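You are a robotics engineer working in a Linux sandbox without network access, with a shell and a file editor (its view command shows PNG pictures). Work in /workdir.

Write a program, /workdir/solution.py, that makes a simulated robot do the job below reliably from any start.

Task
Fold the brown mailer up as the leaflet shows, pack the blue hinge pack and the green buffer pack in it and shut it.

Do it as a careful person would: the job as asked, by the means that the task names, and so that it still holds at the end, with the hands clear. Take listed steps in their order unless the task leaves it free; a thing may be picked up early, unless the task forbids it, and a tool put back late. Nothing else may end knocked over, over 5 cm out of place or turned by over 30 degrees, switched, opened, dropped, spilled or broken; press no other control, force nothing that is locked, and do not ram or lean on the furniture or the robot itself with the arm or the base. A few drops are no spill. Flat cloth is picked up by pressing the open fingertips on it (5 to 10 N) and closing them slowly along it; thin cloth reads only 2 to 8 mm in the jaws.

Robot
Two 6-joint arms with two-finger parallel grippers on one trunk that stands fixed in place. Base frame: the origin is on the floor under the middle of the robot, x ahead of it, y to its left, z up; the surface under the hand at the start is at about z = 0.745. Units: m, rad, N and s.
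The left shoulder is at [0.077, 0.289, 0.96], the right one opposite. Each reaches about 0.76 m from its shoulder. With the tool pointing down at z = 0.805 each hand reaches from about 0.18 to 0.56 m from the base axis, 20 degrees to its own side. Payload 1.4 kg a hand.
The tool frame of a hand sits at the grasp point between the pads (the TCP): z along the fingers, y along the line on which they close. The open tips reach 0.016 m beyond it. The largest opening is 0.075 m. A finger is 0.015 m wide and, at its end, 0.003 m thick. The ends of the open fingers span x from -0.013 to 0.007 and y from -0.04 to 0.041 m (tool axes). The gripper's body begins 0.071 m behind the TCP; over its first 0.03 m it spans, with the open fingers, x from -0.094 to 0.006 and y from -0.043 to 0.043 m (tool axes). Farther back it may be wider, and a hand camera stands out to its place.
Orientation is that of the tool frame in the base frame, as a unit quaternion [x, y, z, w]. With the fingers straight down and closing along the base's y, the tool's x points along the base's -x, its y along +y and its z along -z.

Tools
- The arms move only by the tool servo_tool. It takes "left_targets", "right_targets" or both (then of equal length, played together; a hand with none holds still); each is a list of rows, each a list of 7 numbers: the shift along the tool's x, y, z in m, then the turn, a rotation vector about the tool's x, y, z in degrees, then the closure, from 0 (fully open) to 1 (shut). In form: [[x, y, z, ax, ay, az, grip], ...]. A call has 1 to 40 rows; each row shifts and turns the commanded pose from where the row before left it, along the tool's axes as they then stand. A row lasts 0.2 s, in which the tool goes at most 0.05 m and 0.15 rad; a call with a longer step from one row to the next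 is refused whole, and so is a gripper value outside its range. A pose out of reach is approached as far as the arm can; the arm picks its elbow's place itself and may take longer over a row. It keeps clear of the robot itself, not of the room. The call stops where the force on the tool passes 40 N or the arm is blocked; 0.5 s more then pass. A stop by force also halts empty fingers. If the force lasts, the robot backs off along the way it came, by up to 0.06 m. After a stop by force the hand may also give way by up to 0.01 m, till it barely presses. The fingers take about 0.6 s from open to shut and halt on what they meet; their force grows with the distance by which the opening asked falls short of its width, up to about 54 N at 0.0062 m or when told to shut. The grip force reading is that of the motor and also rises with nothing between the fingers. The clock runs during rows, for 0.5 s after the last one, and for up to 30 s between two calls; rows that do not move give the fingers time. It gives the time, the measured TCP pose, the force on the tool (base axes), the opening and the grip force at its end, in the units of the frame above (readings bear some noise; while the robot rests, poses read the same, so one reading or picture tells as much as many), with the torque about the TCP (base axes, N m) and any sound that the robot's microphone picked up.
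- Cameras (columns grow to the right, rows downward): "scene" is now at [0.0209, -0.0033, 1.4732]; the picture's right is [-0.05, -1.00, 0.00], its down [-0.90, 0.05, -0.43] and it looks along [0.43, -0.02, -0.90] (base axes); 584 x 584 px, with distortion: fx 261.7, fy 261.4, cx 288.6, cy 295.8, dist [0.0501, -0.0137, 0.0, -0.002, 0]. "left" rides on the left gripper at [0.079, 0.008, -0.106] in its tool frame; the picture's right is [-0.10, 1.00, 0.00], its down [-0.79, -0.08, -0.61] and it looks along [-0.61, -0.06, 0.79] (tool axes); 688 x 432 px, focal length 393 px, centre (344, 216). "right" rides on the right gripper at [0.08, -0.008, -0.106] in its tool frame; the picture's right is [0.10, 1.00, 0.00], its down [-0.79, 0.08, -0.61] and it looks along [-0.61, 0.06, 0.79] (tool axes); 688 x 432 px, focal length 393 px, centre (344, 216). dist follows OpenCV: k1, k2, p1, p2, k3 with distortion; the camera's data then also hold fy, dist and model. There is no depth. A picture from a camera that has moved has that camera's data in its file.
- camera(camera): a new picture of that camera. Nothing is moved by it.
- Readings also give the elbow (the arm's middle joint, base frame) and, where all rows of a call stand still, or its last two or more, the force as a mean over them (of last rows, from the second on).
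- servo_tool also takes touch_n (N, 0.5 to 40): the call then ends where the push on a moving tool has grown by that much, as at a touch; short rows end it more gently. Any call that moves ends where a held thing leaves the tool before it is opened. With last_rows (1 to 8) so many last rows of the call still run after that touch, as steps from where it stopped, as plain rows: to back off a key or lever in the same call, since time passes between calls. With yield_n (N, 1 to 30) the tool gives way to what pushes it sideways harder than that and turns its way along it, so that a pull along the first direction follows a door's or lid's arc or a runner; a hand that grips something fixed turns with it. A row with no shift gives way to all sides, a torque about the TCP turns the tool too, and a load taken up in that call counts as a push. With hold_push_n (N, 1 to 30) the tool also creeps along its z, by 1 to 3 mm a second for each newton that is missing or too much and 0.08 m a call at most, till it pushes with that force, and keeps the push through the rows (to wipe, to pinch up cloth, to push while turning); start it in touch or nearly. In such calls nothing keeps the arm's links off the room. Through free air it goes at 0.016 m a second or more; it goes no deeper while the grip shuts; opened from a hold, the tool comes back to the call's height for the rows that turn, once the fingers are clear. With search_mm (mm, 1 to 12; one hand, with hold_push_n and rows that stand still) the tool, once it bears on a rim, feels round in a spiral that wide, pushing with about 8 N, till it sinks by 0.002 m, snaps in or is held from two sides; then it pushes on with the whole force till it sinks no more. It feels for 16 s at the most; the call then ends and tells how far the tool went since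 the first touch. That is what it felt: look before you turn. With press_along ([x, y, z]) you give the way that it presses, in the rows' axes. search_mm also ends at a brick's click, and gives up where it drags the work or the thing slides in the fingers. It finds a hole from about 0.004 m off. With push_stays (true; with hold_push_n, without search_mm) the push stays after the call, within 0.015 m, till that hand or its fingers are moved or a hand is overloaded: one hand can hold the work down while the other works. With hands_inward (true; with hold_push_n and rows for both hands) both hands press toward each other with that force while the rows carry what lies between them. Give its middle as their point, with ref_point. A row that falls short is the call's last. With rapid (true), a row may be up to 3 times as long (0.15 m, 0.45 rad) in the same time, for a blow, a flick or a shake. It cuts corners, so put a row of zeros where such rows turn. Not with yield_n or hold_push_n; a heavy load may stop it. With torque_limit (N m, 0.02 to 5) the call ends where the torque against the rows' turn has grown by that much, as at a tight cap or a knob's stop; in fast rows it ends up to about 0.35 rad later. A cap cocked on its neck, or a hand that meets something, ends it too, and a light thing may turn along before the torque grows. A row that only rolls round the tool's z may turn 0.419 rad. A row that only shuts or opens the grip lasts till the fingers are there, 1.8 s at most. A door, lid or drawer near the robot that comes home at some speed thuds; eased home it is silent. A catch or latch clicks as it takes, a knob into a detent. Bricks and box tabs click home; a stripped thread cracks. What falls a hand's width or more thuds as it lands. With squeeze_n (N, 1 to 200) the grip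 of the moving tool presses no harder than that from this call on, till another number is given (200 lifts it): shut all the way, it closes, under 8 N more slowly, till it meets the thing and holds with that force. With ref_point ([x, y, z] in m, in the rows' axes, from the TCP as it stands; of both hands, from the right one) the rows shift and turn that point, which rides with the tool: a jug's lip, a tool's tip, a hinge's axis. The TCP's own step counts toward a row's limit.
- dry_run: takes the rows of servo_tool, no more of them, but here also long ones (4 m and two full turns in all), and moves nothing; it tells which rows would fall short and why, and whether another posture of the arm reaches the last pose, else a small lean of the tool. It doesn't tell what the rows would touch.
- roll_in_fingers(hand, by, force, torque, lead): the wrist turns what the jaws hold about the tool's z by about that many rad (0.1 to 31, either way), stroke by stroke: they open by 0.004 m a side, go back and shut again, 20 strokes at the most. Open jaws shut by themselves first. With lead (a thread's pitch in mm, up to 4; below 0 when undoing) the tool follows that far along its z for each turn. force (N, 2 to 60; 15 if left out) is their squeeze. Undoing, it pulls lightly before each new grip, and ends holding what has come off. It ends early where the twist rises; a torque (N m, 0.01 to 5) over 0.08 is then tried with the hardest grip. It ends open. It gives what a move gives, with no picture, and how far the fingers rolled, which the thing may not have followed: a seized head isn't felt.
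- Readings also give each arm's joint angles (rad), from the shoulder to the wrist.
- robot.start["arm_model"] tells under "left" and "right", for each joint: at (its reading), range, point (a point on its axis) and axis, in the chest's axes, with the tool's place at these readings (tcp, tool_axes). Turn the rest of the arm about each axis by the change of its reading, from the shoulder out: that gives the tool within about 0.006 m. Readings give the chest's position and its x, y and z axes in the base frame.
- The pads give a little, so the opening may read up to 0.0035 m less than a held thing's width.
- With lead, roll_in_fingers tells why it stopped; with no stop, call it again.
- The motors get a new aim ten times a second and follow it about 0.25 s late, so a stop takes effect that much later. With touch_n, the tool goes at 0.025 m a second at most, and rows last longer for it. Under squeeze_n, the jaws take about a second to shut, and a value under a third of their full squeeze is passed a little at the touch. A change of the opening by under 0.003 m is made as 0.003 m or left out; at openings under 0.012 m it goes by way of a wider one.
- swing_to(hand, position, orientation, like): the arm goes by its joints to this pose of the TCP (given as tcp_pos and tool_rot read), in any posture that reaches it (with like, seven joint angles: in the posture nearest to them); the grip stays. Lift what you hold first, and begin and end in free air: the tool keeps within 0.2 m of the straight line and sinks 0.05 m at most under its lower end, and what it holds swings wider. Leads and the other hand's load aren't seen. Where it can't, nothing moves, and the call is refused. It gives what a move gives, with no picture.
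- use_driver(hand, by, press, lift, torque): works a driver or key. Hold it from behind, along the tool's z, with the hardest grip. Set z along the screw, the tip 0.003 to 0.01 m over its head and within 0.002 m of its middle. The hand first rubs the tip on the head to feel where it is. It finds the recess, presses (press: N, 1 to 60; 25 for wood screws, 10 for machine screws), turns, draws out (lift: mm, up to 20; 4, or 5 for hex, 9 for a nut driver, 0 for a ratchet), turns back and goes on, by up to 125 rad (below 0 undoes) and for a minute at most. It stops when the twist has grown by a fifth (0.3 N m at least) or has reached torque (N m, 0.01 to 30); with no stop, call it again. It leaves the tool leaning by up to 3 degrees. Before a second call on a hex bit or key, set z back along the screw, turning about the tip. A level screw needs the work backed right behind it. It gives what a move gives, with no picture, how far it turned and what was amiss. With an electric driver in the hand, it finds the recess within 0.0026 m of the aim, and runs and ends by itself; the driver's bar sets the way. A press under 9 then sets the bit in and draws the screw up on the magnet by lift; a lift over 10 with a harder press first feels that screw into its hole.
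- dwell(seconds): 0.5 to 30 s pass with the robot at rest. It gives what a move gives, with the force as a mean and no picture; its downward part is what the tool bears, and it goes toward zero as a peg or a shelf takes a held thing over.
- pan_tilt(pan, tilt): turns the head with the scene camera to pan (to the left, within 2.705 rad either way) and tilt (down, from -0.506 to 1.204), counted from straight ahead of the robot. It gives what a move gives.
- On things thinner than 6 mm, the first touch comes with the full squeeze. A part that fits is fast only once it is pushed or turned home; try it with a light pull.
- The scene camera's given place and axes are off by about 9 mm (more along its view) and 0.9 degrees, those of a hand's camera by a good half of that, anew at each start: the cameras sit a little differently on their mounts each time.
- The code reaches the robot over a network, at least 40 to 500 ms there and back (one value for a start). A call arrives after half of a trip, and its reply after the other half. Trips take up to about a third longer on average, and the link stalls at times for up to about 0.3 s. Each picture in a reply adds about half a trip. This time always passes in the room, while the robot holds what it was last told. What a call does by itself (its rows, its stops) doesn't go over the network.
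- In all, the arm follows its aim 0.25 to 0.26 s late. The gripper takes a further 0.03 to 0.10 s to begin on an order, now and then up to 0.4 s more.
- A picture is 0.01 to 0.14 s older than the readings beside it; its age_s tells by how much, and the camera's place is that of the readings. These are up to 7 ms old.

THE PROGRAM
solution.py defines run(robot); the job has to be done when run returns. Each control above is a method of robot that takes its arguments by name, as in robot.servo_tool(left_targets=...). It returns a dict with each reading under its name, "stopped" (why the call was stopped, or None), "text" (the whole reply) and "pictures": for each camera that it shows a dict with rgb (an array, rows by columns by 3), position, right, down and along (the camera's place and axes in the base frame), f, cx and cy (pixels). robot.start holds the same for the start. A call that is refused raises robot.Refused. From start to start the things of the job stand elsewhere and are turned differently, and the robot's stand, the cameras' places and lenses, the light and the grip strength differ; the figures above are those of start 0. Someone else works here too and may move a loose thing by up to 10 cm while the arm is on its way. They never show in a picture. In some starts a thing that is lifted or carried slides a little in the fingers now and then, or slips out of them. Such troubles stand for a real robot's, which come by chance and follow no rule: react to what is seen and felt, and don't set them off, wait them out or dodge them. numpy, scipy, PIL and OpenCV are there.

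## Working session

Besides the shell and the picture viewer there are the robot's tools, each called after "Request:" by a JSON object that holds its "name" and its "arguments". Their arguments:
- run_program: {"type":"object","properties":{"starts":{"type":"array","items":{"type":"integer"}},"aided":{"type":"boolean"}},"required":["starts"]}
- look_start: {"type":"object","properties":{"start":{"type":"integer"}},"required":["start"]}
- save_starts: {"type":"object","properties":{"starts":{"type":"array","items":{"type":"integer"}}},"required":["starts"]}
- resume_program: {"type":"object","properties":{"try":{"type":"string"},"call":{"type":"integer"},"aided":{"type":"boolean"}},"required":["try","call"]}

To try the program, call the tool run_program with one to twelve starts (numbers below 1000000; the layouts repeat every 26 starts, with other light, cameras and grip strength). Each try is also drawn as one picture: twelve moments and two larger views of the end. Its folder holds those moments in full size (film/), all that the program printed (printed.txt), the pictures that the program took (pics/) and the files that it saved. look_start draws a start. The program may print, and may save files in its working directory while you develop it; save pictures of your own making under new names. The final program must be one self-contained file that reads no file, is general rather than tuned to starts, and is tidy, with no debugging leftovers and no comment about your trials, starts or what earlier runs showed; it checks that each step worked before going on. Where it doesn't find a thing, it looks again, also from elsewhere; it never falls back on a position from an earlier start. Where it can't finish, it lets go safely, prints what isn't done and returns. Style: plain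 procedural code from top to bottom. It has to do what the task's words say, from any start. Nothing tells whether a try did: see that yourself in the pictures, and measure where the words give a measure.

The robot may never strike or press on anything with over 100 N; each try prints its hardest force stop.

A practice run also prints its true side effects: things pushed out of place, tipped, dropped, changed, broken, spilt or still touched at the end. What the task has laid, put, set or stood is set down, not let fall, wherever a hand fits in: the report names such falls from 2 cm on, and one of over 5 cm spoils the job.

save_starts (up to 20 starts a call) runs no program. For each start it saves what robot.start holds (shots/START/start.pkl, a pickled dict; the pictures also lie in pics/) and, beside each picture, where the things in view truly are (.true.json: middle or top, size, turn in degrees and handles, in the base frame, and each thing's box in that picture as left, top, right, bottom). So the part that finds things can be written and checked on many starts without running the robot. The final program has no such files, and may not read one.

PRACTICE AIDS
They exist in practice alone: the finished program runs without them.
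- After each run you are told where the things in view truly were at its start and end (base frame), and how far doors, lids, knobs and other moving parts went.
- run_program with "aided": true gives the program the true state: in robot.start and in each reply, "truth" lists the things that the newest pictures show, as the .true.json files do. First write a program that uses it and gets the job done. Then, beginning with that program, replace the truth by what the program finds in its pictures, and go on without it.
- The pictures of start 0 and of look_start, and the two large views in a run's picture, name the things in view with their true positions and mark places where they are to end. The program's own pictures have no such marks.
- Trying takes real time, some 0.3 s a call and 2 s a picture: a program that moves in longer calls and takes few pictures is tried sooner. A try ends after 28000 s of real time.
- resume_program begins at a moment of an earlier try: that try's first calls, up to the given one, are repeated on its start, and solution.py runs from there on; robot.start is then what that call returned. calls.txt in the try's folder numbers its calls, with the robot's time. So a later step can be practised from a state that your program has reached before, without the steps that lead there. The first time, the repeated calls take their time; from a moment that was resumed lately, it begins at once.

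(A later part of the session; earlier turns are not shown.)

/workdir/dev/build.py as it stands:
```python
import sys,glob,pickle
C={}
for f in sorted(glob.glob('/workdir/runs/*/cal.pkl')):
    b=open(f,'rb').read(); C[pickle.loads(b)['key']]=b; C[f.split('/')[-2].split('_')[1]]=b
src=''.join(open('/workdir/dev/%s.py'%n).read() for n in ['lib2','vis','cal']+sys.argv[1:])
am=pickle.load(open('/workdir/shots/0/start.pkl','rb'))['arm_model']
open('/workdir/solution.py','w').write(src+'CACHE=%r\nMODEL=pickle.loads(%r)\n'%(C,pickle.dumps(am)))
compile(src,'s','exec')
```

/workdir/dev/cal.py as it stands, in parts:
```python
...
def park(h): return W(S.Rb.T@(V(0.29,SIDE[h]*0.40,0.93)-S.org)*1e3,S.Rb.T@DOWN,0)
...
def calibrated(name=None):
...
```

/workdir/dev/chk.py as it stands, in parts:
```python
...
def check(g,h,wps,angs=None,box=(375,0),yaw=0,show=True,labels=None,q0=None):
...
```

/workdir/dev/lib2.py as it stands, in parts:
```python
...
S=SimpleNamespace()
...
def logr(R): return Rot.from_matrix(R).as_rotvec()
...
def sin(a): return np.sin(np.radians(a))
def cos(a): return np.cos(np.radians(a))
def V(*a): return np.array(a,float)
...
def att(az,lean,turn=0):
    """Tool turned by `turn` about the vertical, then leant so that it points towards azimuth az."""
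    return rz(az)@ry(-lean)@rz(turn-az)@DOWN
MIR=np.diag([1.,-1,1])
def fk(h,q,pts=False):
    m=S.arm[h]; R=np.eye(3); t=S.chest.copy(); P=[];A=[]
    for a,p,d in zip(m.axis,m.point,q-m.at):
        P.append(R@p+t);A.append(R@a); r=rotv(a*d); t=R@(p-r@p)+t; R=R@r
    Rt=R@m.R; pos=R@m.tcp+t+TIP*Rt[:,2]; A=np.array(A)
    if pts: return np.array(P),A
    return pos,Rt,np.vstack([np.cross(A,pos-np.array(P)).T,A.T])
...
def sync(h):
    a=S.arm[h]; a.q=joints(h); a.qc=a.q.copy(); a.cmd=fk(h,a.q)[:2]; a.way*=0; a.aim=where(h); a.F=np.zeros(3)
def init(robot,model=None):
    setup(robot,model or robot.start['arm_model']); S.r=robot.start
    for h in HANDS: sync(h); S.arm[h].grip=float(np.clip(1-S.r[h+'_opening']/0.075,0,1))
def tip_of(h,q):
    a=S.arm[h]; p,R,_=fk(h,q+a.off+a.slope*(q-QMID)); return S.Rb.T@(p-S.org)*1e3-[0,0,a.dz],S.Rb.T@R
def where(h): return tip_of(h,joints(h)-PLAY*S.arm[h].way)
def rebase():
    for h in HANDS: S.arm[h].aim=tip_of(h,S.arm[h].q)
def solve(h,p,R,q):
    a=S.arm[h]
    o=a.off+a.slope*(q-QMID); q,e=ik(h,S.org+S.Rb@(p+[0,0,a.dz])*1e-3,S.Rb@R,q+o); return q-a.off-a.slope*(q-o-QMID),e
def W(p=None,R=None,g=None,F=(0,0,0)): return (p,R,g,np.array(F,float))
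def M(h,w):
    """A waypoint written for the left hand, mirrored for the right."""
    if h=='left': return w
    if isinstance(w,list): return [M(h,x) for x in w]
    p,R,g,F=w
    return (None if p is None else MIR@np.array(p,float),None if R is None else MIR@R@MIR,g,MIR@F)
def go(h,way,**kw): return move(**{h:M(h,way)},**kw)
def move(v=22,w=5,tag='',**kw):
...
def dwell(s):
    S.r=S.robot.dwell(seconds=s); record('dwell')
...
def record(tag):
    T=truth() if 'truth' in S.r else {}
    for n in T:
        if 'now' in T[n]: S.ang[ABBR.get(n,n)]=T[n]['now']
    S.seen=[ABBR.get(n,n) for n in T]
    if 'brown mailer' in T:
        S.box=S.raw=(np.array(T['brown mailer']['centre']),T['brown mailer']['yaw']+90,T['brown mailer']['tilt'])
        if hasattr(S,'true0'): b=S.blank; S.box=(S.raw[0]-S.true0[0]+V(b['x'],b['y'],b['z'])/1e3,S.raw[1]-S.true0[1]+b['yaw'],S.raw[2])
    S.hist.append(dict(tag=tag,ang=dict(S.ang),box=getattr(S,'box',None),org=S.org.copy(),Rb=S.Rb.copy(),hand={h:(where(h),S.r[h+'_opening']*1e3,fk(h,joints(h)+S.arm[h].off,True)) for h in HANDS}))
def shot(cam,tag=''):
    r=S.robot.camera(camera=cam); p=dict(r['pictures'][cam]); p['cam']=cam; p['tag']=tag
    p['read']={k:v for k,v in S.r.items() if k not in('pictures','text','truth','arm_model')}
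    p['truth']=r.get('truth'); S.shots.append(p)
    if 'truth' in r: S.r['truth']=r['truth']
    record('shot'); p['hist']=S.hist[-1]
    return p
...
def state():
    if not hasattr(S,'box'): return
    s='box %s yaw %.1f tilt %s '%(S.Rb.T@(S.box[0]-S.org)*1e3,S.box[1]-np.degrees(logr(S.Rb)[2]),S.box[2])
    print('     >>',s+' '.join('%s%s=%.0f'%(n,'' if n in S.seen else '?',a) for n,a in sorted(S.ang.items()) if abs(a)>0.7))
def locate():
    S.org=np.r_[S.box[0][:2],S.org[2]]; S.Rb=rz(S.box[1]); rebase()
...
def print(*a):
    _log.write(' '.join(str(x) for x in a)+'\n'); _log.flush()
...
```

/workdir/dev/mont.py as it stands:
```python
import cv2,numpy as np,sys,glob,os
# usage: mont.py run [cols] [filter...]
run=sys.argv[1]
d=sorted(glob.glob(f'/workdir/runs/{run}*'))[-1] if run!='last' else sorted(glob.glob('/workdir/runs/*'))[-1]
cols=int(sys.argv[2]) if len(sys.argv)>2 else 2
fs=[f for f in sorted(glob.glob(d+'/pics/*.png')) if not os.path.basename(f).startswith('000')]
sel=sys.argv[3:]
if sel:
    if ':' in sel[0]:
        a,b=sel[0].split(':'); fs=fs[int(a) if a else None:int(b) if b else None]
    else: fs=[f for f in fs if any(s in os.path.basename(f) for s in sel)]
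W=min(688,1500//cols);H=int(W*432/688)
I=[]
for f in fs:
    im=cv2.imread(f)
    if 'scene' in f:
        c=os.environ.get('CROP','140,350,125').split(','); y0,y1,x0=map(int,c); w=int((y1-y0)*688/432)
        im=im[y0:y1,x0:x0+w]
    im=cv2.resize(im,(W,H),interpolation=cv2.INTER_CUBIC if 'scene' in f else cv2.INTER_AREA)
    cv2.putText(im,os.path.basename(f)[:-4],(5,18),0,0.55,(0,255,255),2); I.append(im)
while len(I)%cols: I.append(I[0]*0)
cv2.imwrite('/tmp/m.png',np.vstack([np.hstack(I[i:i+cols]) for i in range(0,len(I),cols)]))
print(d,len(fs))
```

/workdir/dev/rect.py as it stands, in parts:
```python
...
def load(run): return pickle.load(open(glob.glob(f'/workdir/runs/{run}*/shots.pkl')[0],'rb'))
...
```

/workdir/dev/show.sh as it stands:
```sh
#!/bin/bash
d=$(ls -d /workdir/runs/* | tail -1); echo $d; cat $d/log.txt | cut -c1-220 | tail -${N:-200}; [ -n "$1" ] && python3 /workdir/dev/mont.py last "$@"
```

```bash
cd /workdir; cat > dev/st.py <<'EOF'
def wh(h): p=where(h)[0]; return p*[1,SIDE[h],1]
def whR(h): R=where(h)[1]; return R if h=='left' else MIR@R@MIR
def reach(h,way,**kw):
    for _ in range(3):
        go(h,way,**kw); e=where(h)[0]-tip_of(h,S.arm[h].q)[0]
        if np.linalg.norm(e)<5: return True
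        print('  SHORT',h,e); sync(h); way=way[-1] if isinstance(way,list) else way
def hold(h,x,y,R=att(-90,30),F=14,g=1):
    reach(h,[W((x,y,130),R,g),W((x,y,14))]); go(h,[W((x,y,3)),W((x,y,3),F=(0,0,-F))],v=4)
def unhold(h):
    p=wh(h); go(h,[W(p),W(p+[0,10,130])]); move(**{h:park(h)})
def slot(sx,th,al,be,r,s,g=None,F=(0,0,0)):
    rho=V(sx*cos(th),0,sin(th)); u=V(0,1,0)*cos(al)+V(-sx*sin(th),0,cos(th))*sin(al); z=-(u*cos(be)+rho*sin(be)); x=u*sin(be)-rho*cos(be)
    return W(V(sx*66.5,105,1.5)+rho*r+u*s,np.column_stack([x,np.cross(z,x),z]),g,F)
def flick(h,edge,az,r,turn=0,lean=20,over=25,rise=45):
    """edge: a point on the free edge; az: the way to the hinge. Returns P(d,z), the waypoint position for the working finger d mm in from the edge."""
    R=att(az,lean,turn); d=V(cos(az),sin(az),0); f=R[:,1]*37.5*np.sign(R[:,1]@d); P=lambda s,z:V(*edge,z)+d*s+f
    reach(h,[W(P(-4,max(50,wh(h)[2]-40)),R,0),W(P(-4,12))]); go(h,[W(P(-4,1)),W(P(-4,1),F=(0,0,-2.5))],v=4)
    z0=(wh(h)-f)[2]
    go(h,[W(P(-2,z0),F=(0,0,-2)),W(P(over,z0),F=(0,0,-1.5))],v=4); dwell(1)
    go(h,W(P(r-(r-over)*cos(rise),z0+r*sin(rise))),v=100,rapid=True); dwell(0.5)
    print('flick',h,edge,'z0 %.1f'%z0,'err',(where(h)[0]-S.arm[h].aim[0])); state()
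    return P,z0
def dry(h,way):
    a=S.arm[h]; q=a.q; cp,cR=a.cmd; rows=[]
    for p,R,g,_ in M(h,way):
        q,e=solve(h,np.array(p,float),R,q); p,R,_=fk(h,q)
        rows.append([float(x) for x in np.r_[cR.T@(p-TIP*R[:,2]-cp+TIP*cR[:,2]),np.degrees(logr(cR.T@R)),g]]); cp,cR=p,R
    r=S.robot.dry_run(**{h+'_targets':rows}); return r['text'].replace('\n',' | '),np.round(e)
def two(way,**kw): return move(left=way,right=M('right',way),**kw)
def drag(dx):
    R=att(-90,25); two([W((0,75,130),R,1),W((0,75,14))]); two([W((0,75,3)),W((0,75,3),F=(0,0,-7))],v=4)
    two([W((dx,75,3),F=(0,0,-7)),W((dx,75,3))],v=10,tag='drag'); two(W((dx,85,120))); move(left=park('left'),right=park('right'))
LOW=np.array([(96,y,z) for y in (-20,20) for z in (-116,-146)]+[(x,y,-83) for x in (6,-94) for y in (-45,45)])
def back_wall(h,dx,top=132):
    o=OTHER[h]; n=h[0]+'be'; hold(o,20,30)
    for k in range(5):
        locate(); P,z0=flick(h,(100,165),-90,60)
        if S.ang[n]>25: break
        go(h,[W(P(-15,45)),W(P(-15,70))])
    go(h,[W(P(60-50*cos(a)+(3 if a>50 else 0),2+50*sin(a))) for a in (50,65,80)],tag='ear up'); dwell(1)
    go(h,[W(P(60-50*cos(a),2+50*sin(a))) for a in (60,45)]+[W(P(-10,50)),W(P(-15,80))],tag='ear free')
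    al=35; be=20
    go(h,[slot(1,0,al,be,45,85,0.62),slot(1,0,al,be,45,38)],tag='in')
    go(h,slot(1,0,al,be,45,38,1),tag='pinch'); unhold(o)
    def pose(th,al,shift,gap=10):
        p,R,_,_=slot(1,th,al,be,45,38); return W(p+[shift,0,max(0,gap-(LOW@R.T+p)[:,2].min())],R)
    for t in ((20,33,0),(45,25,0),(70,15,0),(90,5,dx/2),(110,0,dx),(top,-5,dx)): go(h,pose(*t),v=10,w=4,tag=str(t))
    shot('scene'); dwell(15); state()
    go(h,[pose(110,0,dx),pose(90,5,dx),pose(70,12,dx,6)],v=10,w=4,tag='back')
    p,R=S.arm[h].aim; go(h,W(g=0.7)); move(**{h:W(p-R[:,2]*70+[0,0,10])},tag='out'); move(**{h:park(h)}); shot('scene'); state()
EOF
cat > dev/e10.py <<'EOF'
def main(robot):
    init(robot); calibrated(); move(left=park('left'),right=park('right'))
    drag(-55); shot('scene'); state(); locate()
    back_wall('left',70); locate()
    h,o='right','left'
    hold(o,5,90,att(-90,30,-90)); shot('scene')
    for k in range(4):
        locate(); P,z0=flick(h,(-134,75),0,67,-90,rise=35)
        if S.ang['F']>15: break
        go(h,[W(P(-10,45)),W(P(-10,70))])
    shot('scene')
EOF
python3 dev/build.py st e10
```

```text
(no output)
```

Request:
{"name": "run_program", "arguments": {"starts": [2], "aided": true}}

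```text
start 2: the program ran to its end; ended at 145 s after 67 calls; force stops 0; side effects: spares mailer is still touched; picture: runs/024_start2/film.png
truly, at the start (base frame, m): brown mailer middle [0.375, -0.025, 0.746], turned -90.0 degrees; blue hinge pack middle [0.44, 0.312, 0.755], turned 83.0 degrees; brown mailer inside top [0.379, -0.025, 0.748], turned -90.0 degrees; green buffer pack middle [0.389, -0.379, 0.754], turned -79.0 degrees; brown mailer left front ear middle [0.276, 0.11, 0.746], turned to -0.0 degrees (shut 90.0, open 0.0); brown mailer right front ear middle [0.276, -0.16, 0.746], turned to -0.0 degrees (shut 90.0, open 0.0); brown mailer front wall middle [0.275, -0.025, 0.746], turned to 0.0 degrees (shut 90.0, open 0.0); brown mailer left outer wall middle [0.375, 0.117, 0.746], turned to 0.0 degrees (shut 90.0, open 0.0); brown mailer right outer wall middle [0.375, -0.167, 0.746], turned to 0.0 degrees (shut 90.0, open 0.0); brown mailer right wall top middle [0.375, -0.205, 0.746], turned to 0.0 degrees (shut 90.0, open 0.0); brown mailer left wall top middle [0.375, 0.155, 0.746], turned to 0.0 degrees (shut 90.0, open 0.0); brown mailer right inner wall middle [0.375, -0.242, 0.746], turned to 0.0 degrees (shut 90.0, open 0.0); brown mailer left inner wall middle [0.375, 0.192, 0.746], turned to 0.0 degrees (shut 90.0, open 0.0); brown mailer right back ear middle [0.474, -0.16, 0.746], turned to 0.0 degrees (shut 90.0, open 0.0); brown mailer left back ear middle [0.474, 0.11, 0.746], turned to 0.0 degrees (shut 90.0, open 0.0); brown mailer back wall middle [0.476, -0.025, 0.746], turned to -0.0 degrees (shut 90.0, open 0.0)
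truly, at the end (base frame, m): brown mailer middle [0.443, -0.026, 0.746], turned -83.0 degrees; blue hinge pack middle [0.416, 0.319, 0.755], turned 75.0 degrees; brown mailer inside top [0.447, -0.025, 0.748], turned -83.0 degrees; green buffer pack middle [0.389, -0.379, 0.754], turned -79.0 degrees; brown mailer left outer wall middle [0.427, 0.116, 0.747], turned to 0.1 degrees (shut 90.0, open 0.0); brown mailer left back ear middle [0.501, 0.116, 0.779], turned to 11.4 degrees (shut 90.0, open 0.0); brown mailer left wall top middle [0.423, 0.153, 0.747], turned to 0.1 degrees (shut 90.0, open 0.0); brown mailer right front ear middle [0.361, -0.171, 0.748], turned to 1.0 degrees (shut 90.0, open 0.0); brown mailer left front ear middle [0.329, 0.097, 0.747], turned to 0.4 degrees (shut 90.0, open 0.0); brown mailer left inner wall middle [0.418, 0.189, 0.747], turned to 0.1 degrees (shut 90.0, open 0.0); brown mailer front wall middle [0.344, -0.038, 0.747], turned to 1.1 degrees (shut 90.0, open 0.0); brown mailer back wall middle [0.523, -0.017, 0.778], turned to 67.2 degrees (shut 90.0, open 0.0); brown mailer left lid wing middle [0.546, 0.11, 0.87], turned to 0.0 degrees (shut 90.0, open 0.0); brown mailer right outer wall middle [0.46, -0.167, 0.747], turned to 0.0 degrees (shut 90.0, open 0.0); brown mailer lid middle [0.56, -0.012, 0.869], turned to 0.4 degrees (shut 90.0, open 0.0); brown mailer right wall top middle [0.464, -0.205, 0.747], turned to 0.9 degrees (shut 90.0, open 0.0)
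truly, parts that move: brown mailer left front ear turns from 90 (shut) to 0 (open) degrees: -0 at the start, -0 to 0.4 on the way, 0.4 at the end; brown mailer right front ear turns from 90 (shut) to 0 (open) degrees: -0 at the start, -0 to 1 on the way, 1 at the end; brown mailer front wall turns from 90 (shut) to 0 (open) degrees: 0 at the start, 0 to 3.9 on the way, 1.1 at the end; brown mailer left outer wall turns from 90 (shut) to 0 (open) degrees: 0 at the start, -1.3 to 0.1 on the way, 0.1 at the end; brown mailer right outer wall turns from 90 (shut) to 0 (open) degrees: 0 at the start, 0 to 0.1 on the way, 0 at the end; brown mailer right wall top turns from 90 (shut) to 0 (open) degrees: 0 at the start, 0 to 1 on the way, 0.9 at the end; brown mailer left wall top turns from 90 (shut) to 0 (open) degrees: 0 at the start, 0 to 0.1 on the way, 0.1 at the end; brown mailer right inner wall turns from 90 (shut) to 0 (open) degrees: 0 at the start, 0 to 0.7 on the way, 0.7 at the end
```

```bash
cd /workdir; CROP=100,380,70 dev/show.sh 3
```

```text
/workdir/runs/024_start2
#4 drag t=13 l at [-45.2  69.    7.9] err [ 9.8 -6.   4.9] 2.0 F [0.3, 0.5, -0.1] op 0.0
#4 drag t=13 r at [-49.7 -73.2   7.2] err [5.3 1.8 4.2] 0.9 F [0.1, 1.2, -0.7] op 0.0
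     >> box [-22.    0.3   1. ] yaw 0.0 tilt 0 
     >> box [-22.    0.3   1. ] yaw 0.0 tilt 0 
flick left (100, 165) z0 0.0 err [ 1.5 19.1 -1.1]
     >> box [0. 0. 0.] yaw 0.0 tilt 0 lbe=43
#16 ear up t=40 l at [101.   92.2  69.1] err [ 1.  16.7  5.1] 3.4 F [-5.1, 4.4, 3.4] op 75.1
     >> box [0. 0. 0.] yaw 0.0 tilt 0 lbe=67
#18 ear free t=43 l at [100.4 143.1  93.9] err [ 0.4 -1.6  1.1] 0.1 F [-0.1, -0.7, -0.3] op 74.7
     >> box [0. 0. 0.] yaw 0.0 tilt 0 lbe=34
  IK short in left 0 [111.5 174.6  50.3] [0.4 5.2] [  2.1  78.5  37.1  86.6  37.  -20.8]
  IK short in left 1 [111.5 136.1  23.3] [0.3 3.1] [  6.6  86.9  26.7  86.6  35.3 -16.7]
#19 in t=46 l at [113.4 136.6  26.2] err [1.9 0.5 2.9] 3.5 F [0.3, 0.1, 1.1] op 28.1
     >> box [0. 0. 0.] yaw 0.0 tilt 0 lbe=34
  IK short pinch left 0 [111.5 136.1  23.3] [0.3 3.1] [  6.6  86.9  26.7  86.6  35.3 -16.7]
#20 pinch t=47 l at [112.5 136.   23.5] err [ 1.  -0.1  0.2] 3.1 F [-1.5, 1.5, -0.2] op 2.2
     >> box [0. 0. 0.] yaw 0.0 tilt 0 lbe=36
#23 (20, 33, 0) t=56 l at [ 98.5 136.9  40.7] err [-3.2  0.   4.4] 2.5 F [4.2, 0.7, 0.3] op 2.2
     >> box [-12.    3.2   3. ] yaw -1.0 tilt 2 B=13 F=2 lbe=33
#24 (45, 25, 0) t=58 l at [ 79.7 137.2  50.4] err [-7.3 -2.2  5.7] 3.5 F [3.0, 1.2, -0.1] op 2.2
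     >> box [-17.    0.2   2. ] yaw -1.0 tilt 2 B=38 F=2 lbe=25
#25 (70, 15, 0) t=60 l at [ 65.7 138.5  56.4] err [-6.9 -3.2  4.9] 3.5 F [1.4, 0.0, 0.6] op 2.2
     >> box [-17.    0.2   2. ] yaw -2.0 tilt 2 B=64 F=2 lbe=16
#26 (90, 5, 35.0) t=61 l at [ 87.8 137.7  61.6] err [-10.4  -5.2   1.1] 4.3 F [-1.6, -0.8, 1.7] op 2.2
     >> box [7.1 6.9 5. ] yaw -8.0 tilt 4 B=81 F=4 lbe=13
#27 (110, 0, 70) t=63 l at [107.2 135.9  66.6] err [-14.   -7.1   2.3] 5.3 F [-0.7, 0.3, 1.6] op 2.2
     >> box [33.1 10.5 10. ] yaw -13.0 tilt 4 B=102 F=2 lO=-1 lbe=13
#28 (132, -5, 70) t=65 l at [105.  142.1  51.9] err [-3.9 -0.8 -0.7] 1.6 F [-0.7, 1.1, 1.2] op 1.9
     >> box [71. -1.  6.] yaw -1.0 tilt 4 B=126 F=4 lbe=-4
     >> box [71. -1.  6.] yaw -1.0 tilt 4 B=126 F=4 lbe=-4
#31 back t=85 l at [149.1 142.3  52.5] err [4.7 0.1 2.4] 1.4 F [-2.3, 0.2, 2.2] op 1.9
     >> box [78.  -0.1  0. ] yaw 0.0 tilt 0 B=72 F=1 lbe=11 rbe=-1
#33 out t=88 l at [140.3 207.3  85.1] err [ 0.5  0.8 -2.2] 0.3 F [-3.2, -1.8, -0.5] op 22.9
     >> box [78.  -1.1  0. ] yaw 0.0 tilt 0 B=69 F=1 lbe=11 rbe?=-1 rfe=1
     >> box [78.  -1.1  0. ] yaw 0.0 tilt 0 B?=69 F?=1 lbe=11 rT=1 rbe=-1 rfe=1
flick right (-134, 75) z0 2.1 err [-0.7 -0.9  2.8]
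     >> box [ 3. -0.  0.] yaw 2.0 tilt 0 B=68 F=1 lbe=11 rT=1 rbe=-1 rfe=1
flick right (-134, 75) z0 2.4 err [-1.7  1.   2.3]
     >> box [ 2.9 -1.1  0. ] yaw 2.0 tilt 0 B=68 F=1 lbe=11 rT=1 rbe=-1 rfe=1
flick right (-134, 75) z0 2.4 err [-1.6  0.6  2.3]
     >> box [ 4.  -0.3  0. ] yaw 1.0 tilt 0 B=68 F=1 lbe=11 rT=1 rbe=-1 rfe=1
flick right (-134, 75) z0 2.1 err [-2.2 -0.4  1.9]
     >> box [ 2.  -0.2  0. ] yaw 2.0 tilt 0 B=67 F=1 lbe=11 rT=1 rbe=-1 rfe=1
/workdir/runs/024_start2 5
```

View /tmp/m.png

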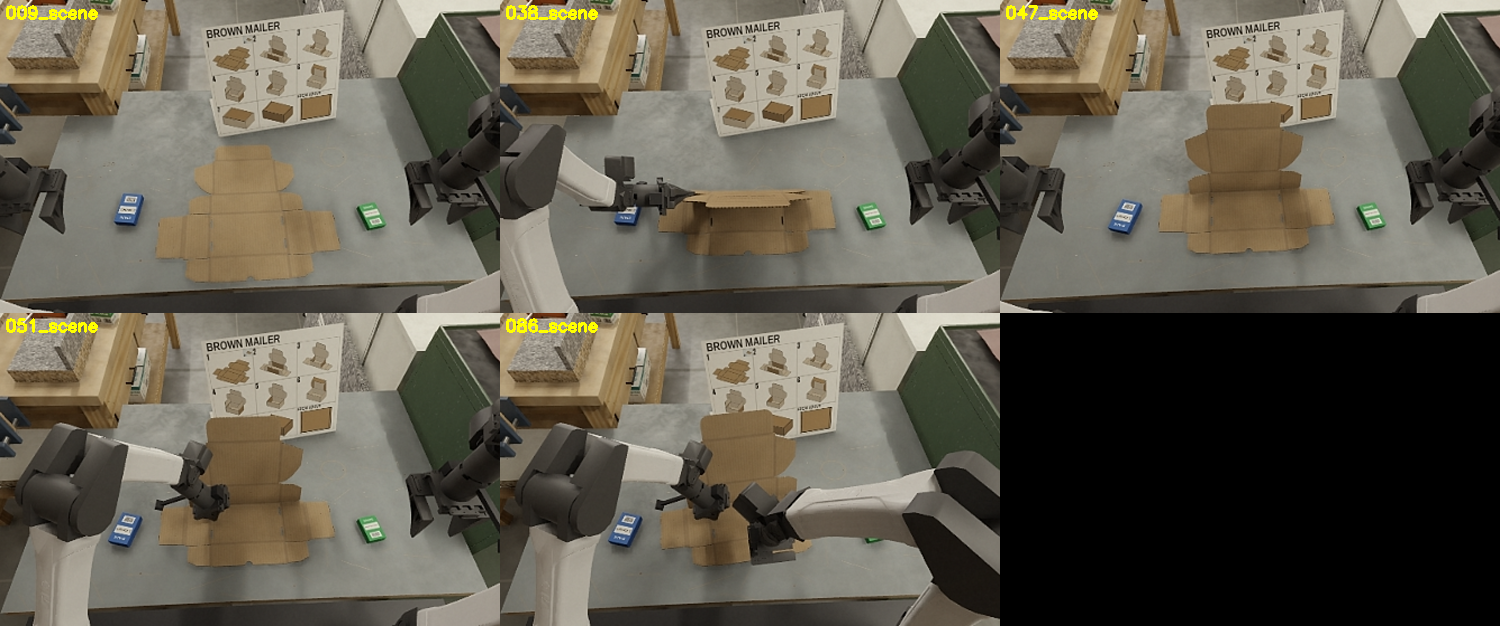

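```bash
cd /workdir; cat > dev/hist.py <<'EOF'
import pickle,numpy as np,sys,glob
np.set_printoptions(precision=1,suppress=True,linewidth=200)
d=sorted(glob.glob('/workdir/runs/'+('' if sys.argv[1]=='last' else sys.argv[1])+'*'))[-1]; D=pickle.load(open(d+'/shots.pkl','rb'))
for i,H in list(enumerate(D['hist']))[int(sys.argv[2]):int(sys.argv[3])]:
    print(i,H['tag'],*[x for h in ('left','right') for x in (h[0],H['hand'][h][0][0],H.get('aim',{}).get(h,''),H.get('F',{}).get(h,''))],(H['Rb'].T@(H['box'][0]-H['org'])*1e3),' '.join('%s=%.0f'%(n,a) for n,a in H['ang'].items() if abs(a)>2))
EOF
python3 dev/hist.py last 0 9; python3 dev/hist.py last 36 48
sed -i "s/S.hist.append(dict(tag=tag,/S.hist.append(dict(tag=tag,aim={h:S.arm[h].aim[0] for h in HANDS},F={h:S.r[h+'_ft_force'] for h in HANDS},/" dev/lib2.py; python3 dev/viz.py last 3 40
```

```text
0 cal l [-112.7  101.6  217.3]   r [ -82.1 -125.1  231.7]   [0. 0. 0.] 
1  l [-87.9 422.9 184.1]   r [ -99.1 -378.6  183.5]   [0. 0. 0.] 
2  l [-0.9 74.6 13.6]   r [ -1.5 -74.7  13.5]   [0. 0. 0.] 
3  l [-0.1 75.6  2.4]   r [ -1.1 -75.8   3.4]   [0. 0. 0.] 
4 drag l [-45.2  69.    7.9]   r [-49.7 -73.2   7.2]   [-22.    0.3   1. ] 
5  l [-53.4  84.6 121.4]   r [-54.9 -85.6 120.9]   [-22.    0.3   1. ] 
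6  l [-87.3 421.9 184.6]   r [ -99.6 -377.   187. ]   [-22.    0.3   1. ] 
7 shot l [-87.3 421.9 184.6]   r [ -99.6 -377.   187. ]   [-22.    0.3   1. ] 
8  l [-65.9 422.5 185.1]   r [ 18.8 -30.3  13.2]   [0. 0. 1.] 
36  l [ 5.7 89.2 15.2]   r [-154.6 -377.3  189.1]   [0. 0. 0.] lbe=11 B=69
37  l [ 4.2 91.4  4.3]   r [-154.6 -377.3  189.1]   [0. 0. 0.] lbe=11 B=69
38 shot l [ 4.2 91.4  4.3]   r [-154.6 -377.3  189.1]   [0. 0. 0.] lbe=11 B=69
39  l [ 3.3 91.5  3.9]   r [-106.1  -76.2   23.9]   [0. 0. 0.] lbe=11 B=69
40  l [ 3.3 91.5  3.9]   r [-106.5  -75.6   14.9]   [0. 0. 0.] lbe=11 B=69
41  l [ 3.5 91.4  4. ]   r [-103.5  -74.5   11.4]   [0. 0. 0.] lbe=11 B=69
42 dwell l [ 3.5 91.4  4. ]   r [-103.5  -74.5   11.4]   [0. 0. 0.] lbe=11 B=69
43  l [ 4.  91.1  4.1]   r [-66.9 -75.9  56.1]   [ 3. -0.  0.] lbe=11 B=68
44 dwell l [ 4.  91.1  4.1]   r [-66.9 -75.9  56.1]   [ 3. -0.  0.] lbe=11 B=68
45  l [ 4.  91.1  4.1]   r [-109.4  -74.7   84.6]   [ 3. -0.  0.] lbe=11 B=68
46  l [ 4.1 91.1  4.1]   r [-104.6  -77.1   24.3]   [0. 0. 0.] lbe=11 B=68
47  l [ 4.1 91.1  4.1]   r [-105.4  -76.5   15.3]   [0. 0. 0.] lbe=11 B=68
```

View /tmp/m.png

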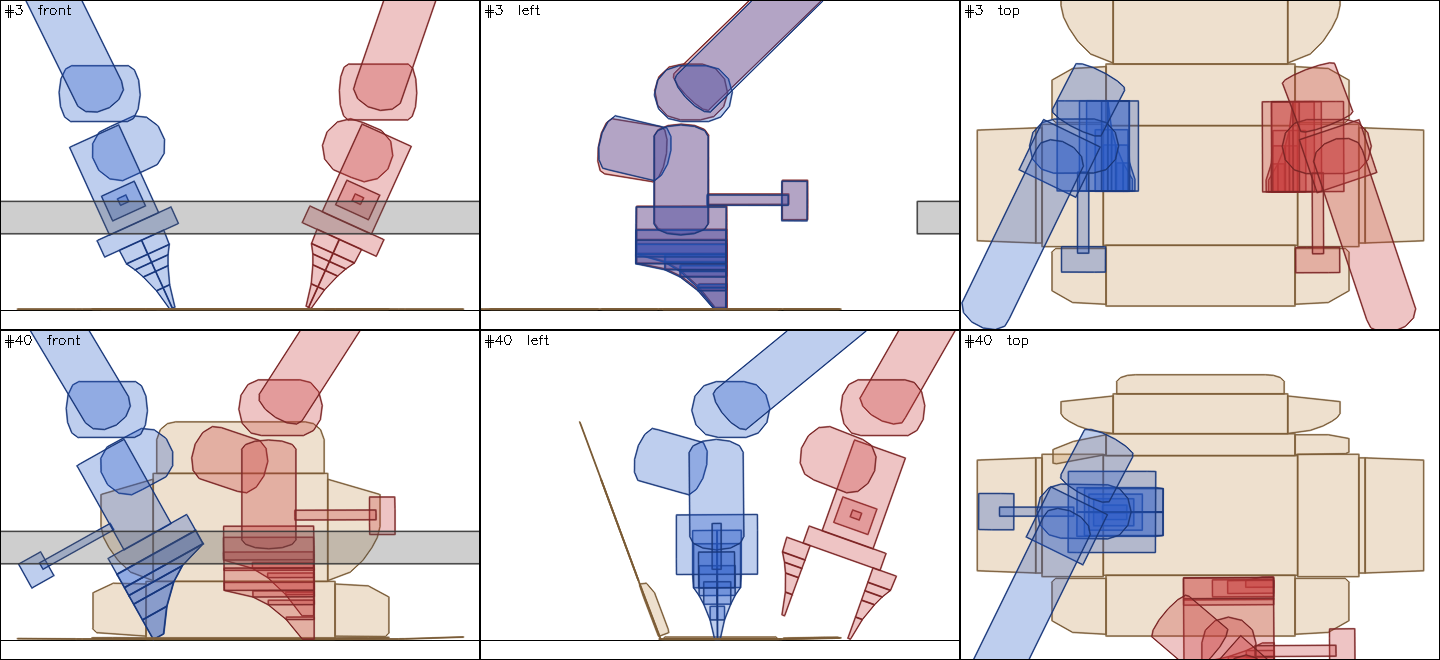

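```bash
cd /workdir; cat > /tmp/t3.py <<'EOF'
import sys; sys.path.insert(0,'/workdir/dev')
from chk import *
g=off.lib('lib2','vis','cal','st'); globals().update({k:g[k] for k in 'V W sin cos att rz rx ry slot'.split()})
def sweep(wps,xs=(370,390,410),ys=(-125,-25,25,125)):
    for bx in xs: print(bx,[check(g,'left',wps,box=(bx,by),show=False) for by in ys])
print('ramp')
for y in (0,40):
  for el in (45,50):
    R=slot(-1,el,0,90,0,0)[1]; n=V(sin(el),0,cos(el))
    wps=[W(V(-150,y,120)+37.5*n,R,0),W(V(-135,y,3)+37.5*n,R,0),W(V(-112,y,3)+37.5*n,R,0),slot(-1,el,0,90,40,y-105,1)]
    print(y,el); sweep(wps)
check(g,'left',wps,box=(390,25))
print('overfold')
for th in (110,115,120,125): print(th); sweep([slot(-1,90,0,90,40,-105,1),slot(-1,th,0,90,40,-105,1)],xs=(350,370,390))
print('holder')
for be in (60,70):
  print(be); sweep([slot(-1,65,0,be,110,-35+60*cos(be),.5),slot(-1,65,0,be,40,-35,1),slot(-1,90,0,be,40,-35,1)],xs=(350,370,390))
print('far ear')
for be in (0,-10,-20):
  print(be); sweep([slot(1,0,35,be,40,85,.6),slot(1,0,35,be,40,38,.6)],xs=(375,425),ys=(-125,-25,25))
for az,x in ((-90,100),(-90,85),(-75,85)):
  print(az,x); R=att(az,20); sweep([W((x,130,60),R,0),W((x,134,13),R,0),W((x,95,50),R,0)],xs=(375,425),ys=(-125,-25,25))
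EOF
python3 /tmp/t3.py | sed 's/array//g; s/\.//g; s/  */ /g'
```

```text
ramp
0 45
370 [([ 0, 0, 56, -5]), ([ 0, 0, 56, -5]), ([ 0, 0, 56, -5]), ([ 0, 0, 56, -5])]
390 [([ 0, 0, 56, -2]), ([ 0, 0, 56, -2]), ([ 0, 0, 56, -2]), ([ 0, 0, 56, -2])]
410 [([ 0, 0, 56, 10]), ([ 0, 0, 56, 10]), ([ 0, 0, 56, 10]), ([ 0, 0, 56, 10])]
0 50
370 [([ 0, 0, 62, 4]), ([ 0, 0, 62, 4]), ([ 0, 0, 62, 4]), ([ 0, 0, 62, 4])]
390 [([ 0, 0, 62, 7]), ([ 0, 0, 62, 7]), ([ 0, 0, 62, 7]), ([ 0, 0, 62, 7])]
410 [([ 0, 0, 62, 20]), ([ 0, 0, 62, 20]), ([ 0, 0, 62, 20]), ([ 0, 0, 62, 20])]
40 45
370 [([ 0, 0, 56, -5]), ([ 0, 0, 56, -5]), ([ 0, 0, 56, -5]), ([ 0, 0, 56, -5])]
390 [([ 0, 0, 56, -2]), ([ 0, 0, 56, -2]), ([ 0, 0, 56, -2]), ([ 0, 0, 56, -2])]
410 [([ 0, 0, 56, 10]), ([ 0, 0, 56, 10]), ([ 0, 0, 56, 10]), ([ 0, 0, 56, 10])]
40 50
370 [([ 0, 0, 62, 4]), ([ 0, 0, 62, 4]), ([ 0, 0, 62, 4]), ([ 0, 0, 62, 4])]
390 [([ 0, 0, 62, 7]), ([ 0, 0, 62, 7]), ([ 0, 0, 62, 7]), ([ 0, 0, 62, 7])]
410 [([ 0, 0, 62, 20]), ([ 0, 0, 62, 20]), ([ 0, 0, 62, 20]), ([ 0, 0, 62, 20])]
0 [-121 40 144] err 0 0 q [ 72 7 125 33 128 -23] z fing 118 body 179 plate 29 
1 [-106 40 27] err 0 0 q [ 69 27 134 2 127 -26] z fing 1 body 62 plate 7 
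2 [-83 40 27] err 0 0 q [ 65 28 132 -0 126 -31] z fing 1 body 62 plate 23 
3 [-92 40 32] err 0 0 q [ 67 27 133 2 126 -29] z fing 30 body 67 plate 14 
overfold
110
350 [([ 1, 9, 102, 78]), ([ 0, 0, 102, 78]), ([ 0, 0, 102, 78]), ([ 0, 0, 102, 78])]
370 [([ 6, 13, 102, 98]), ([ 0, 0, 102, 98]), ([ 0, 0, 102, 98]), ([ 0, 0, 102, 98])]
390 [([ 5, 13, 102, 109]), ([ 0, 0, 102, 118]), ([ 0, 0, 102, 118]), ([ 0, 0, 102, 118])]
115
350 [([ 1, 12, 94, 78]), ([ 0, 0, 94, 78]), ([ 0, 0, 94, 78]), ([ 0, 0, 94, 78])]
370 [([ 5, 16, 94, 98]), ([ 0, 1, 94, 98]), ([ 0, 0, 94, 98]), ([ 0, 0, 94, 98])]
390 [([ 8, 16, 94, 109]), ([ 0, 3, 94, 118]), ([ 0, 0, 94, 118]), ([ 0, 0, 94, 118])]
120
350 [([ 2, 15, 86, 78]), ([ 0, 2, 86, 78]), ([ 0, 0, 86, 78]), ([ 0, 0, 86, 78])]
370 [([ 5, 19, 86, 98]), ([ 0, 5, 86, 98]), ([ 0, 0, 86, 98]), ([ 0, 0, 86, 98])]
390 [([ 7, 20, 86, 109]), ([ 1, 7, 86, 118]), ([ 0, 2, 86, 118]), ([ 0, 0, 86, 118])]
125
350 [([15, 22, 76, 78]), ([ 1, 6, 76, 78]), ([ 0, 1, 76, 78]), ([ 0, 0, 76, 78])]
370 [([ 4, 21, 76, 98]), ([ 1, 9, 76, 98]), ([ 0, 4, 76, 98]), ([ 0, 0, 76, 98])]
390 [([ 13, 22, 76, 109]), ([ 1, 11, 76, 118]), ([ 1, 7, 76, 118]), ([ 0, 0, 76, 118])]
holder
60
350 [([ 0, 0, 77, 13]), ([ 0, 0, 77, 13]), ([ 0, 0, 77, 13]), ([ 0, 0, 77, 13])]
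370 [([ 0, 0, 77, 26]), ([ 0, 0, 77, 26]), ([ 0, 0, 77, 26]), ([ 0, 0, 77, 26])]
390 [([ 0, 0, 77, 39]), ([ 0, 0, 77, 39]), ([ 0, 0, 77, 39]), ([ 0, 0, 77, 39])]
70
350 [([ 0, 0, 88, 15]), ([ 0, 0, 88, 15]), ([ 0, 0, 88, 15]), ([ 0, 0, 88, 15])]
370 [([ 0, 0, 88, 27]), ([ 0, 0, 88, 27]), ([ 0, 0, 88, 27]), ([ 0, 0, 88, 27])]
390 [([ 0, 0, 88, 40]), ([ 0, 0, 88, 40]), ([ 0, 0, 88, 40]), ([ 0, 0, 88, 40])]
far ear
0
375 [([ 0, 0, 34, 198]), ([ 0, 0, 34, 200]), ([ 0, 0, 34, 192])]
425 [([ 0, 0, 34, 152]), ([ 0, 0, 34, 162]), ([ 0, 0, 34, 168])]
-10
375 [([ 0, 0, 33, 185]), ([ 0, 0, 33, 196]), ([ 0, 0, 33, 202])]
425 [([ 0, 0, 33, 193]), ([ 0, 0, 33, 200]), ([ 0, 0, 33, 195])]
-20
375 [([ 0, 0, 30, 157]), ([ 0, 0, 30, 161]), ([ 0, 0, 30, 165])]
425 [([ 0, 0, 30, 191]), ([ 0, 0, 30, 198]), ([ 0, 0, 30, 203])]
-90 100
375 [([ 0, 0, 76, 161]), ([ 0, 0, 76, 215]), ([ 0, 0, 76, 219])]
425 [([ 4, 6, 76, 137]), ([ 0, 0, 76, 155]), ([ 0, 0, 76, 165])]
-90 85
375 [([ 0, 0, 76, 185]), ([ 0, 0, 76, 204]), ([ 0, 0, 76, 204])]
425 [([ 0, 4, 76, 135]), ([ 0, 0, 76, 171]), ([ 0, 0, 76, 187])]
-75 85
375 [([ 0, 0, 76, 191]), ([ 0, 0, 76, 191]), ([ 0, 0, 76, 191])]
425 [([ 0, 0, 76, 133]), ([ 0, 0, 76, 204]), ([ 0, 0, 76, 213])]
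```

```bash
cd /workdir; python3 - <<'EOF'
s=open('dev/st.py').read()
i=s.index('def drag(')
s=s[:i]+'''def shift(dx,dy=0): S.org=S.org+S.Rb@V(dx,dy,0)/1e3; rebase()
LOW=np.array([(96,y,z) for y in (-20,20) for z in (-116,-146)]+[(x,y,-83) for x in (6,-94) for y in (-45,45)])
def ear_pose(th,al,dx=0,gap=10):
    p,R,_,_=slot(1,th,al,20,45,38); return W(p+[dx,0,max(0,gap-(LOW@R.T+p)[:,2].min())],R)
def back_wall(h,top=136):
    o=OTHER[h]; n=h[0]+'be'; hold(o,20,30)
    for k in range(5):
        locate(); P,z0=flick(h,(95,165),-90,60)
        if S.ang[n]>25: break
        go(h,[W(P(-15,45)),W(P(-15,70))])
    go(h,[W(P(60-50*cos(a)+(3 if a>50 else 0),2+50*sin(a))) for a in (50,65,80)]); dwell(1)
    go(h,[W(P(60-50*cos(a),2+50*sin(a))) for a in (60,45)]+[W(P(-10,50)),W(P(-15,80))],tag='ear free'); unhold(o)
    al=35; dx=320-S.org[0]*1e3
    if dx<-20:
        go(h,[slot(1,0,al,0,42,85,0.62),slot(1,0,al,0,42,38)]); go(h,W(g=1),tag='pinch')
        go(h,W(S.arm[h].aim[0]*[1,SIDE[h],1]+[dx,0,0]),v=12,tag='drag'); go(h,W(g=0.62)); shift(dx); state(); locate()
    else: go(h,slot(1,0,al,20,45,85,0.62))
    go(h,slot(1,0,al,20,45,38),tag='in'); go(h,W(g=1),tag='pinch'); dx=420-S.org[0]*1e3
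    go(h,[ear_pose(*t) for t in ((20,33,0),(45,25,0,20),(70,15,0,25),(90,5,dx/3,25),(110,0,dx*2/3,20),(top,-5,dx,15))],v=10,w=4,tag='top'); shift(dx)
    dwell(15); state()
    go(h,[ear_pose(110,0,0,20),ear_pose(90,5,0,20),ear_pose(70,12,0,15),ear_pose(50,20,0,10)],v=10,w=4,tag='tilted')
def wall(th,be,r,y,g=None,F=(0,0,0),d=(0,0,0)):
    p,R,g,F=slot(-1,th,0,be,r,y-105,g,F); return W(p+d,R,g,F)
def front_wall(h):
    o=OTHER[h]; shot('scene'); locate(); el=50; R=wall(el,90,0,0)[1]; n=V(sin(el),0,cos(el)); y=20
    reach(h,[W(V(-140,y,150)+37.5*n,R,0),W(V(-140,y,12)+37.5*n)]); go(h,W(V(-114,y,3)+37.5*n),v=6,tag='ramp'); shot('scene')
    go(o,ear_pose(66,14,0,6),v=10,w=3,tag='lowered')
    p,Ro=S.arm[o].aim; go(o,W(g=0.7)); move(**{o:W(p-Ro[:,2]*70+[0,0,10])},tag='out'); move(**{o:park(o)}); shot('scene')
    go(h,W(V(-114,y,30)+37.5*n),v=8,tag='raised')
    go(h,W(V(-108,y,32)+1.5*n,g=0.96),v=4); go(h,W(g=1),tag='closed'); shot('scene')
    go(h,[wall(a,90,40,y,d=(dx,0,0)) for a,dx in ((60,0),(75,-15),(90,-30),(105,-45),(122,-50))],v=10,w=4,tag='top'); shift(-50); dwell(15); state()
    go(h,[wall(a,90,40,y) for a in (105,90,72)],v=10,w=4,tag='back'); go(h,[wall(72,90,40,y,0.7),wall(72,90,110,y)]); move(**{h:park(h)}); shot('scene'); state()
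'''
open('dev/st.py','w').write(s)
EOF
cat > dev/e10.py <<'EOF'
def main(robot):
    init(robot); calibrated(); move(left=park('left'),right=park('right'))
    h='left' if S.org[1]<0.05 else 'right'
    back_wall(h); front_wall(OTHER[h])
EOF
python3 dev/build.py st e10
```

```text
(no output)
```

Request:
{"name": "run_program", "arguments": {"starts": [2], "aided": true}}

```text
start 2: the program ran to its end; ended at 128 s after 42 calls; force stops 0; side effects: none; picture: runs/025_start2/film.png
truly, at the start (base frame, m): brown mailer middle [0.375, -0.025, 0.746], turned -90.0 degrees; blue hinge pack middle [0.44, 0.312, 0.755], turned 83.0 degrees; brown mailer inside top [0.379, -0.025, 0.748], turned -90.0 degrees; green buffer pack middle [0.389, -0.379, 0.754], turned -79.0 degrees; brown mailer left front ear middle [0.276, 0.11, 0.746], turned to -0.0 degrees (shut 90.0, open 0.0); brown mailer right front ear middle [0.276, -0.16, 0.746], turned to -0.0 degrees (shut 90.0, open 0.0); brown mailer front wall middle [0.275, -0.025, 0.746], turned to 0.0 degrees (shut 90.0, open 0.0); brown mailer left outer wall middle [0.375, 0.117, 0.746], turned to 0.0 degrees (shut 90.0, open 0.0); brown mailer right outer wall middle [0.375, -0.167, 0.746], turned to 0.0 degrees (shut 90.0, open 0.0); brown mailer right wall top middle [0.375, -0.205, 0.746], turned to 0.0 degrees (shut 90.0, open 0.0); brown mailer left wall top middle [0.375, 0.155, 0.746], turned to 0.0 degrees (shut 90.0, open 0.0); brown mailer right inner wall middle [0.375, -0.242, 0.746], turned to 0.0 degrees (shut 90.0, open 0.0); brown mailer left inner wall middle [0.375, 0.192, 0.746], turned to 0.0 degrees (shut 90.0, open 0.0); brown mailer right back ear middle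 [0.474, -0.16, 0.746], turned to 0.0 degrees (shut 90.0, open 0.0); brown mailer left back ear middle [0.474, 0.11, 0.746], turned to 0.0 degrees (shut 90.0, open 0.0); brown mailer back wall middle [0.476, -0.025, 0.746], turned to -0.0 degrees (shut 90.0, open 0.0)
truly, at the end (base frame, m): brown mailer middle [0.492, -0.035, 0.746], turned -87.0 degrees; blue hinge pack middle [0.44, 0.319, 0.755], turned 87.0 degrees; brown mailer inside top [0.496, -0.035, 0.748], turned -87.0 degrees; green buffer pack middle [0.389, -0.379, 0.754], turned -79.0 degrees; brown mailer right front ear middle [0.4, -0.176, 0.747], turned to 0.9 degrees (shut 90.0, open 0.0); brown mailer right inner wall middle [0.504, -0.252, 0.747], turned to 0.0 degrees (shut 90.0, open 0.0); brown mailer left inner wall middle [0.48, 0.181, 0.747], turned to -0.0 degrees (shut 90.0, open 0.0); brown mailer right wall top middle [0.502, -0.215, 0.747], turned to 0.0 degrees (shut 90.0, open 0.0); brown mailer right outer wall middle [0.5, -0.178, 0.747], turned to 0.1 degrees (shut 90.0, open 0.0); brown mailer left wall top middle [0.482, 0.144, 0.747], turned to -0.0 degrees (shut 90.0, open 0.0); brown mailer left front ear middle [0.386, 0.094, 0.747], turned to 0.3 degrees (shut 90.0, open 0.0); brown mailer left outer wall middle [0.484, 0.107, 0.747], turned to 0.2 degrees (shut 90.0, open 0.0); brown mailer right back ear middle [0.581, -0.166, 0.776], turned to 0.0 degrees (shut 90.0, open 0.0); brown mailer front wall middle [0.392, -0.041, 0.747], turned to 0.1 degrees (shut 90.0, open 0.0); brown mailer left back ear middle [0.56, 0.103, 0.778], turned to 11.8 degrees (shut 90.0, open 0.0); brown mailer right lid wing middle [0.626, -0.151, 0.866], turned to 0.0 degrees (shut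 90.0, open 0.0)
truly, parts that move: brown mailer left front ear turns from 90 (shut) to 0 (open) degrees: -0 at the start, -0 to 0.4 on the way, 0.3 at the end; brown mailer right front ear turns from 90 (shut) to 0 (open) degrees: -0 at the start, -0 to 1 on the way, 0.9 at the end; brown mailer front wall turns from 90 (shut) to 0 (open) degrees: 0 at the start, 0 to 3.4 on the way, 0.1 at the end; brown mailer left outer wall turns from 90 (shut) to 0 (open) degrees: 0 at the start, 0 to 0.5 on the way, 0.2 at the end; brown mailer right outer wall turns from 90 (shut) to 0 (open) degrees: 0 at the start, 0 to 0.5 on the way, 0.1 at the end; brown mailer right wall top turns from 90 (shut) to 0 (open) degrees: 0 at the start, 0 to 0 on the way, 0 at the end; brown mailer left wall top turns from 90 (shut) to 0 (open) degrees: 0 at the start, 0 to 0 on the way, -0 at the end; brown mailer right inner wall turns from 90 (shut) to 0 (open) degrees: 0 at the start, 0 to 0 on the way, 0 at the end
```

```bash
cd /workdir; CROP=100,380,70 dev/show.sh 3
```

```text
/workdir/runs/025_start2
flick left (95, 165) z0 0.3 err [ 1.2 18.7 -1.8]
     >> box [0. 0. 0.] yaw 0.0 tilt 0 lbe=42
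#12 ear free t=28 l at [ 96.4 144.6  94. ] err [ 1.4 -0.1  1.2] 0.3 F [2.7, -1.6, -1.1] op 75.1
     >> box [0. 0. 0.] yaw 0.0 tilt 0 lbe=35
#16 pinch t=39 l at [109.1 136.3  23.5] err [0.6 0.2 0.2] 0.3 F [-0.5, 0.4, 0.6] op 1.9
     >> box [0. 0. 1.] yaw 0.0 tilt 0 lbe=35
#17 drag t=40 l at [ 47.1 136.6  24. ] err [2.4 0.5 0.7] 0.4 F [2.3, 0.0, -2.2] op 1.9
     >> box [-62.    0.8   1. ] yaw 0.0 tilt 0 lbe=35
     >> box [1.8 0.8 1. ] yaw 0.0 tilt 0 lbe=35
#19 in t=43 l at [114.  135.8  25.6] err [ 2.5 -0.3  2.3] 0.4 F [-3.6, 0.5, 1.0] op 28.9
     >> box [0. 0. 1.] yaw 0.0 tilt 0 lbe=35
#20 pinch t=44 l at [114.5 135.7  25.8] err [ 3.  -0.4  2.5] 0.5 F [-1.8, -0.2, 0.0] op 1.9
     >> box [-1. -1.  1.] yaw 0.0 tilt 0 lbe=35
#21 top t=52 l at [127.1 139.   55.6] err [-7.6 -3.9  0. ] 2.7 F [-0.1, 1.0, 1.4] op 1.9
     >> box [92.  -4.3 10. ] yaw -3.0 tilt 6 B=128 F=3 lbe=-3
     >> box [-6.3 -4.3 10. ] yaw -3.0 tilt 6 B=129 F=3 lbe=-3
#23 tilted t=74 l at [ 88.9 140.1  49.8] err [ 3.5 -0.6  5.5] 0.7 F [-1.8, -0.6, 1.0] op 1.9
     >> box [ 5.7 -4.4 11. ] yaw 1.0 tilt 9 B=60 F=1 lbe=19
#26 ramp t=81 r at [-90.5 -19.3  29. ] err [-5.2  0.7  1.9] 1.2 F [-5.3, -0.6, 7.3] op 75.1
     >> box [ 0.  0. 11.] yaw 0.0 tilt 9 B=59 F=1 lbe=19 rfe=1
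#28 lowered t=83 l at [ 77.4 139.7  52.8] err [ 1.  -2.2  6.5] 0.6 F [3.4, 1.4, 1.2] op 1.9
     >> box [ 2.8 -6.1  6. ] yaw 2.0 tilt 5 B=70 F=1 lbe=12 rfe=1
#30 out t=86 l at [ 73.  204.6  85.5] err [ 1.3 -1.1  0.8] 0.4 F [1.6, -0.2, -1.1] op 22.9
     >> box [ 4.8 -7.2  6. ] yaw 2.0 tilt 5 B=69 F=1 lbe=12 rfe=1
#33 raised t=92 r at [-84.6 -19.9  54.8] err [0.7 0.1 0.7] 0.3 F [-0.1, -0.2, -1.5] op 75.1
     >> box [ 9.8 -6.3 13. ] yaw 2.0 tilt 11 B=67 F=1 lbe=12 rfe=1
#35 closed t=99 r at [-106.1  -21.3   33.9] err [ 0.8 -1.3  0.9] 0.5 F [-0.4, 0.0, 1.1] op 4.8
     >> box [24.8 -6.8 10. ] yaw 2.0 tilt 8 B=63 F=2 lbe=12 rfe=1
  STOP stopped in row 12 (right hand): the held thing left the tool; the commanded pose is now the measured one
#37 top t=102 r at [-97.2 -21.3  41.1] err [0. 0. 0.] 0.0 F [-1.4, -1.5, 0.8] op 0.0
     >> box [74.7 -9.3  0. ] yaw 2.0 tilt 0 B=63 lbe=12 rfe=1
     >> box [124.7  -9.3   0. ] yaw 2.0 tilt 0 B=63 lbe=12 rfe=1
#39 back t=121 r at [-80.1 -19.9  39.8] err [-1.2  0.1  0.2] 0.2 F [0.5, 0.0, 0.0] op 0.0
     >> box [124.7  -9.3   0. ] yaw 2.0 tilt 0 B=63 lbe=12 rfe=1
     >> box [124.7  -9.3   0. ] yaw 2.0 tilt 0 B?=63 lbe=12 rfe=1
/workdir/runs/025_start2 5
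```

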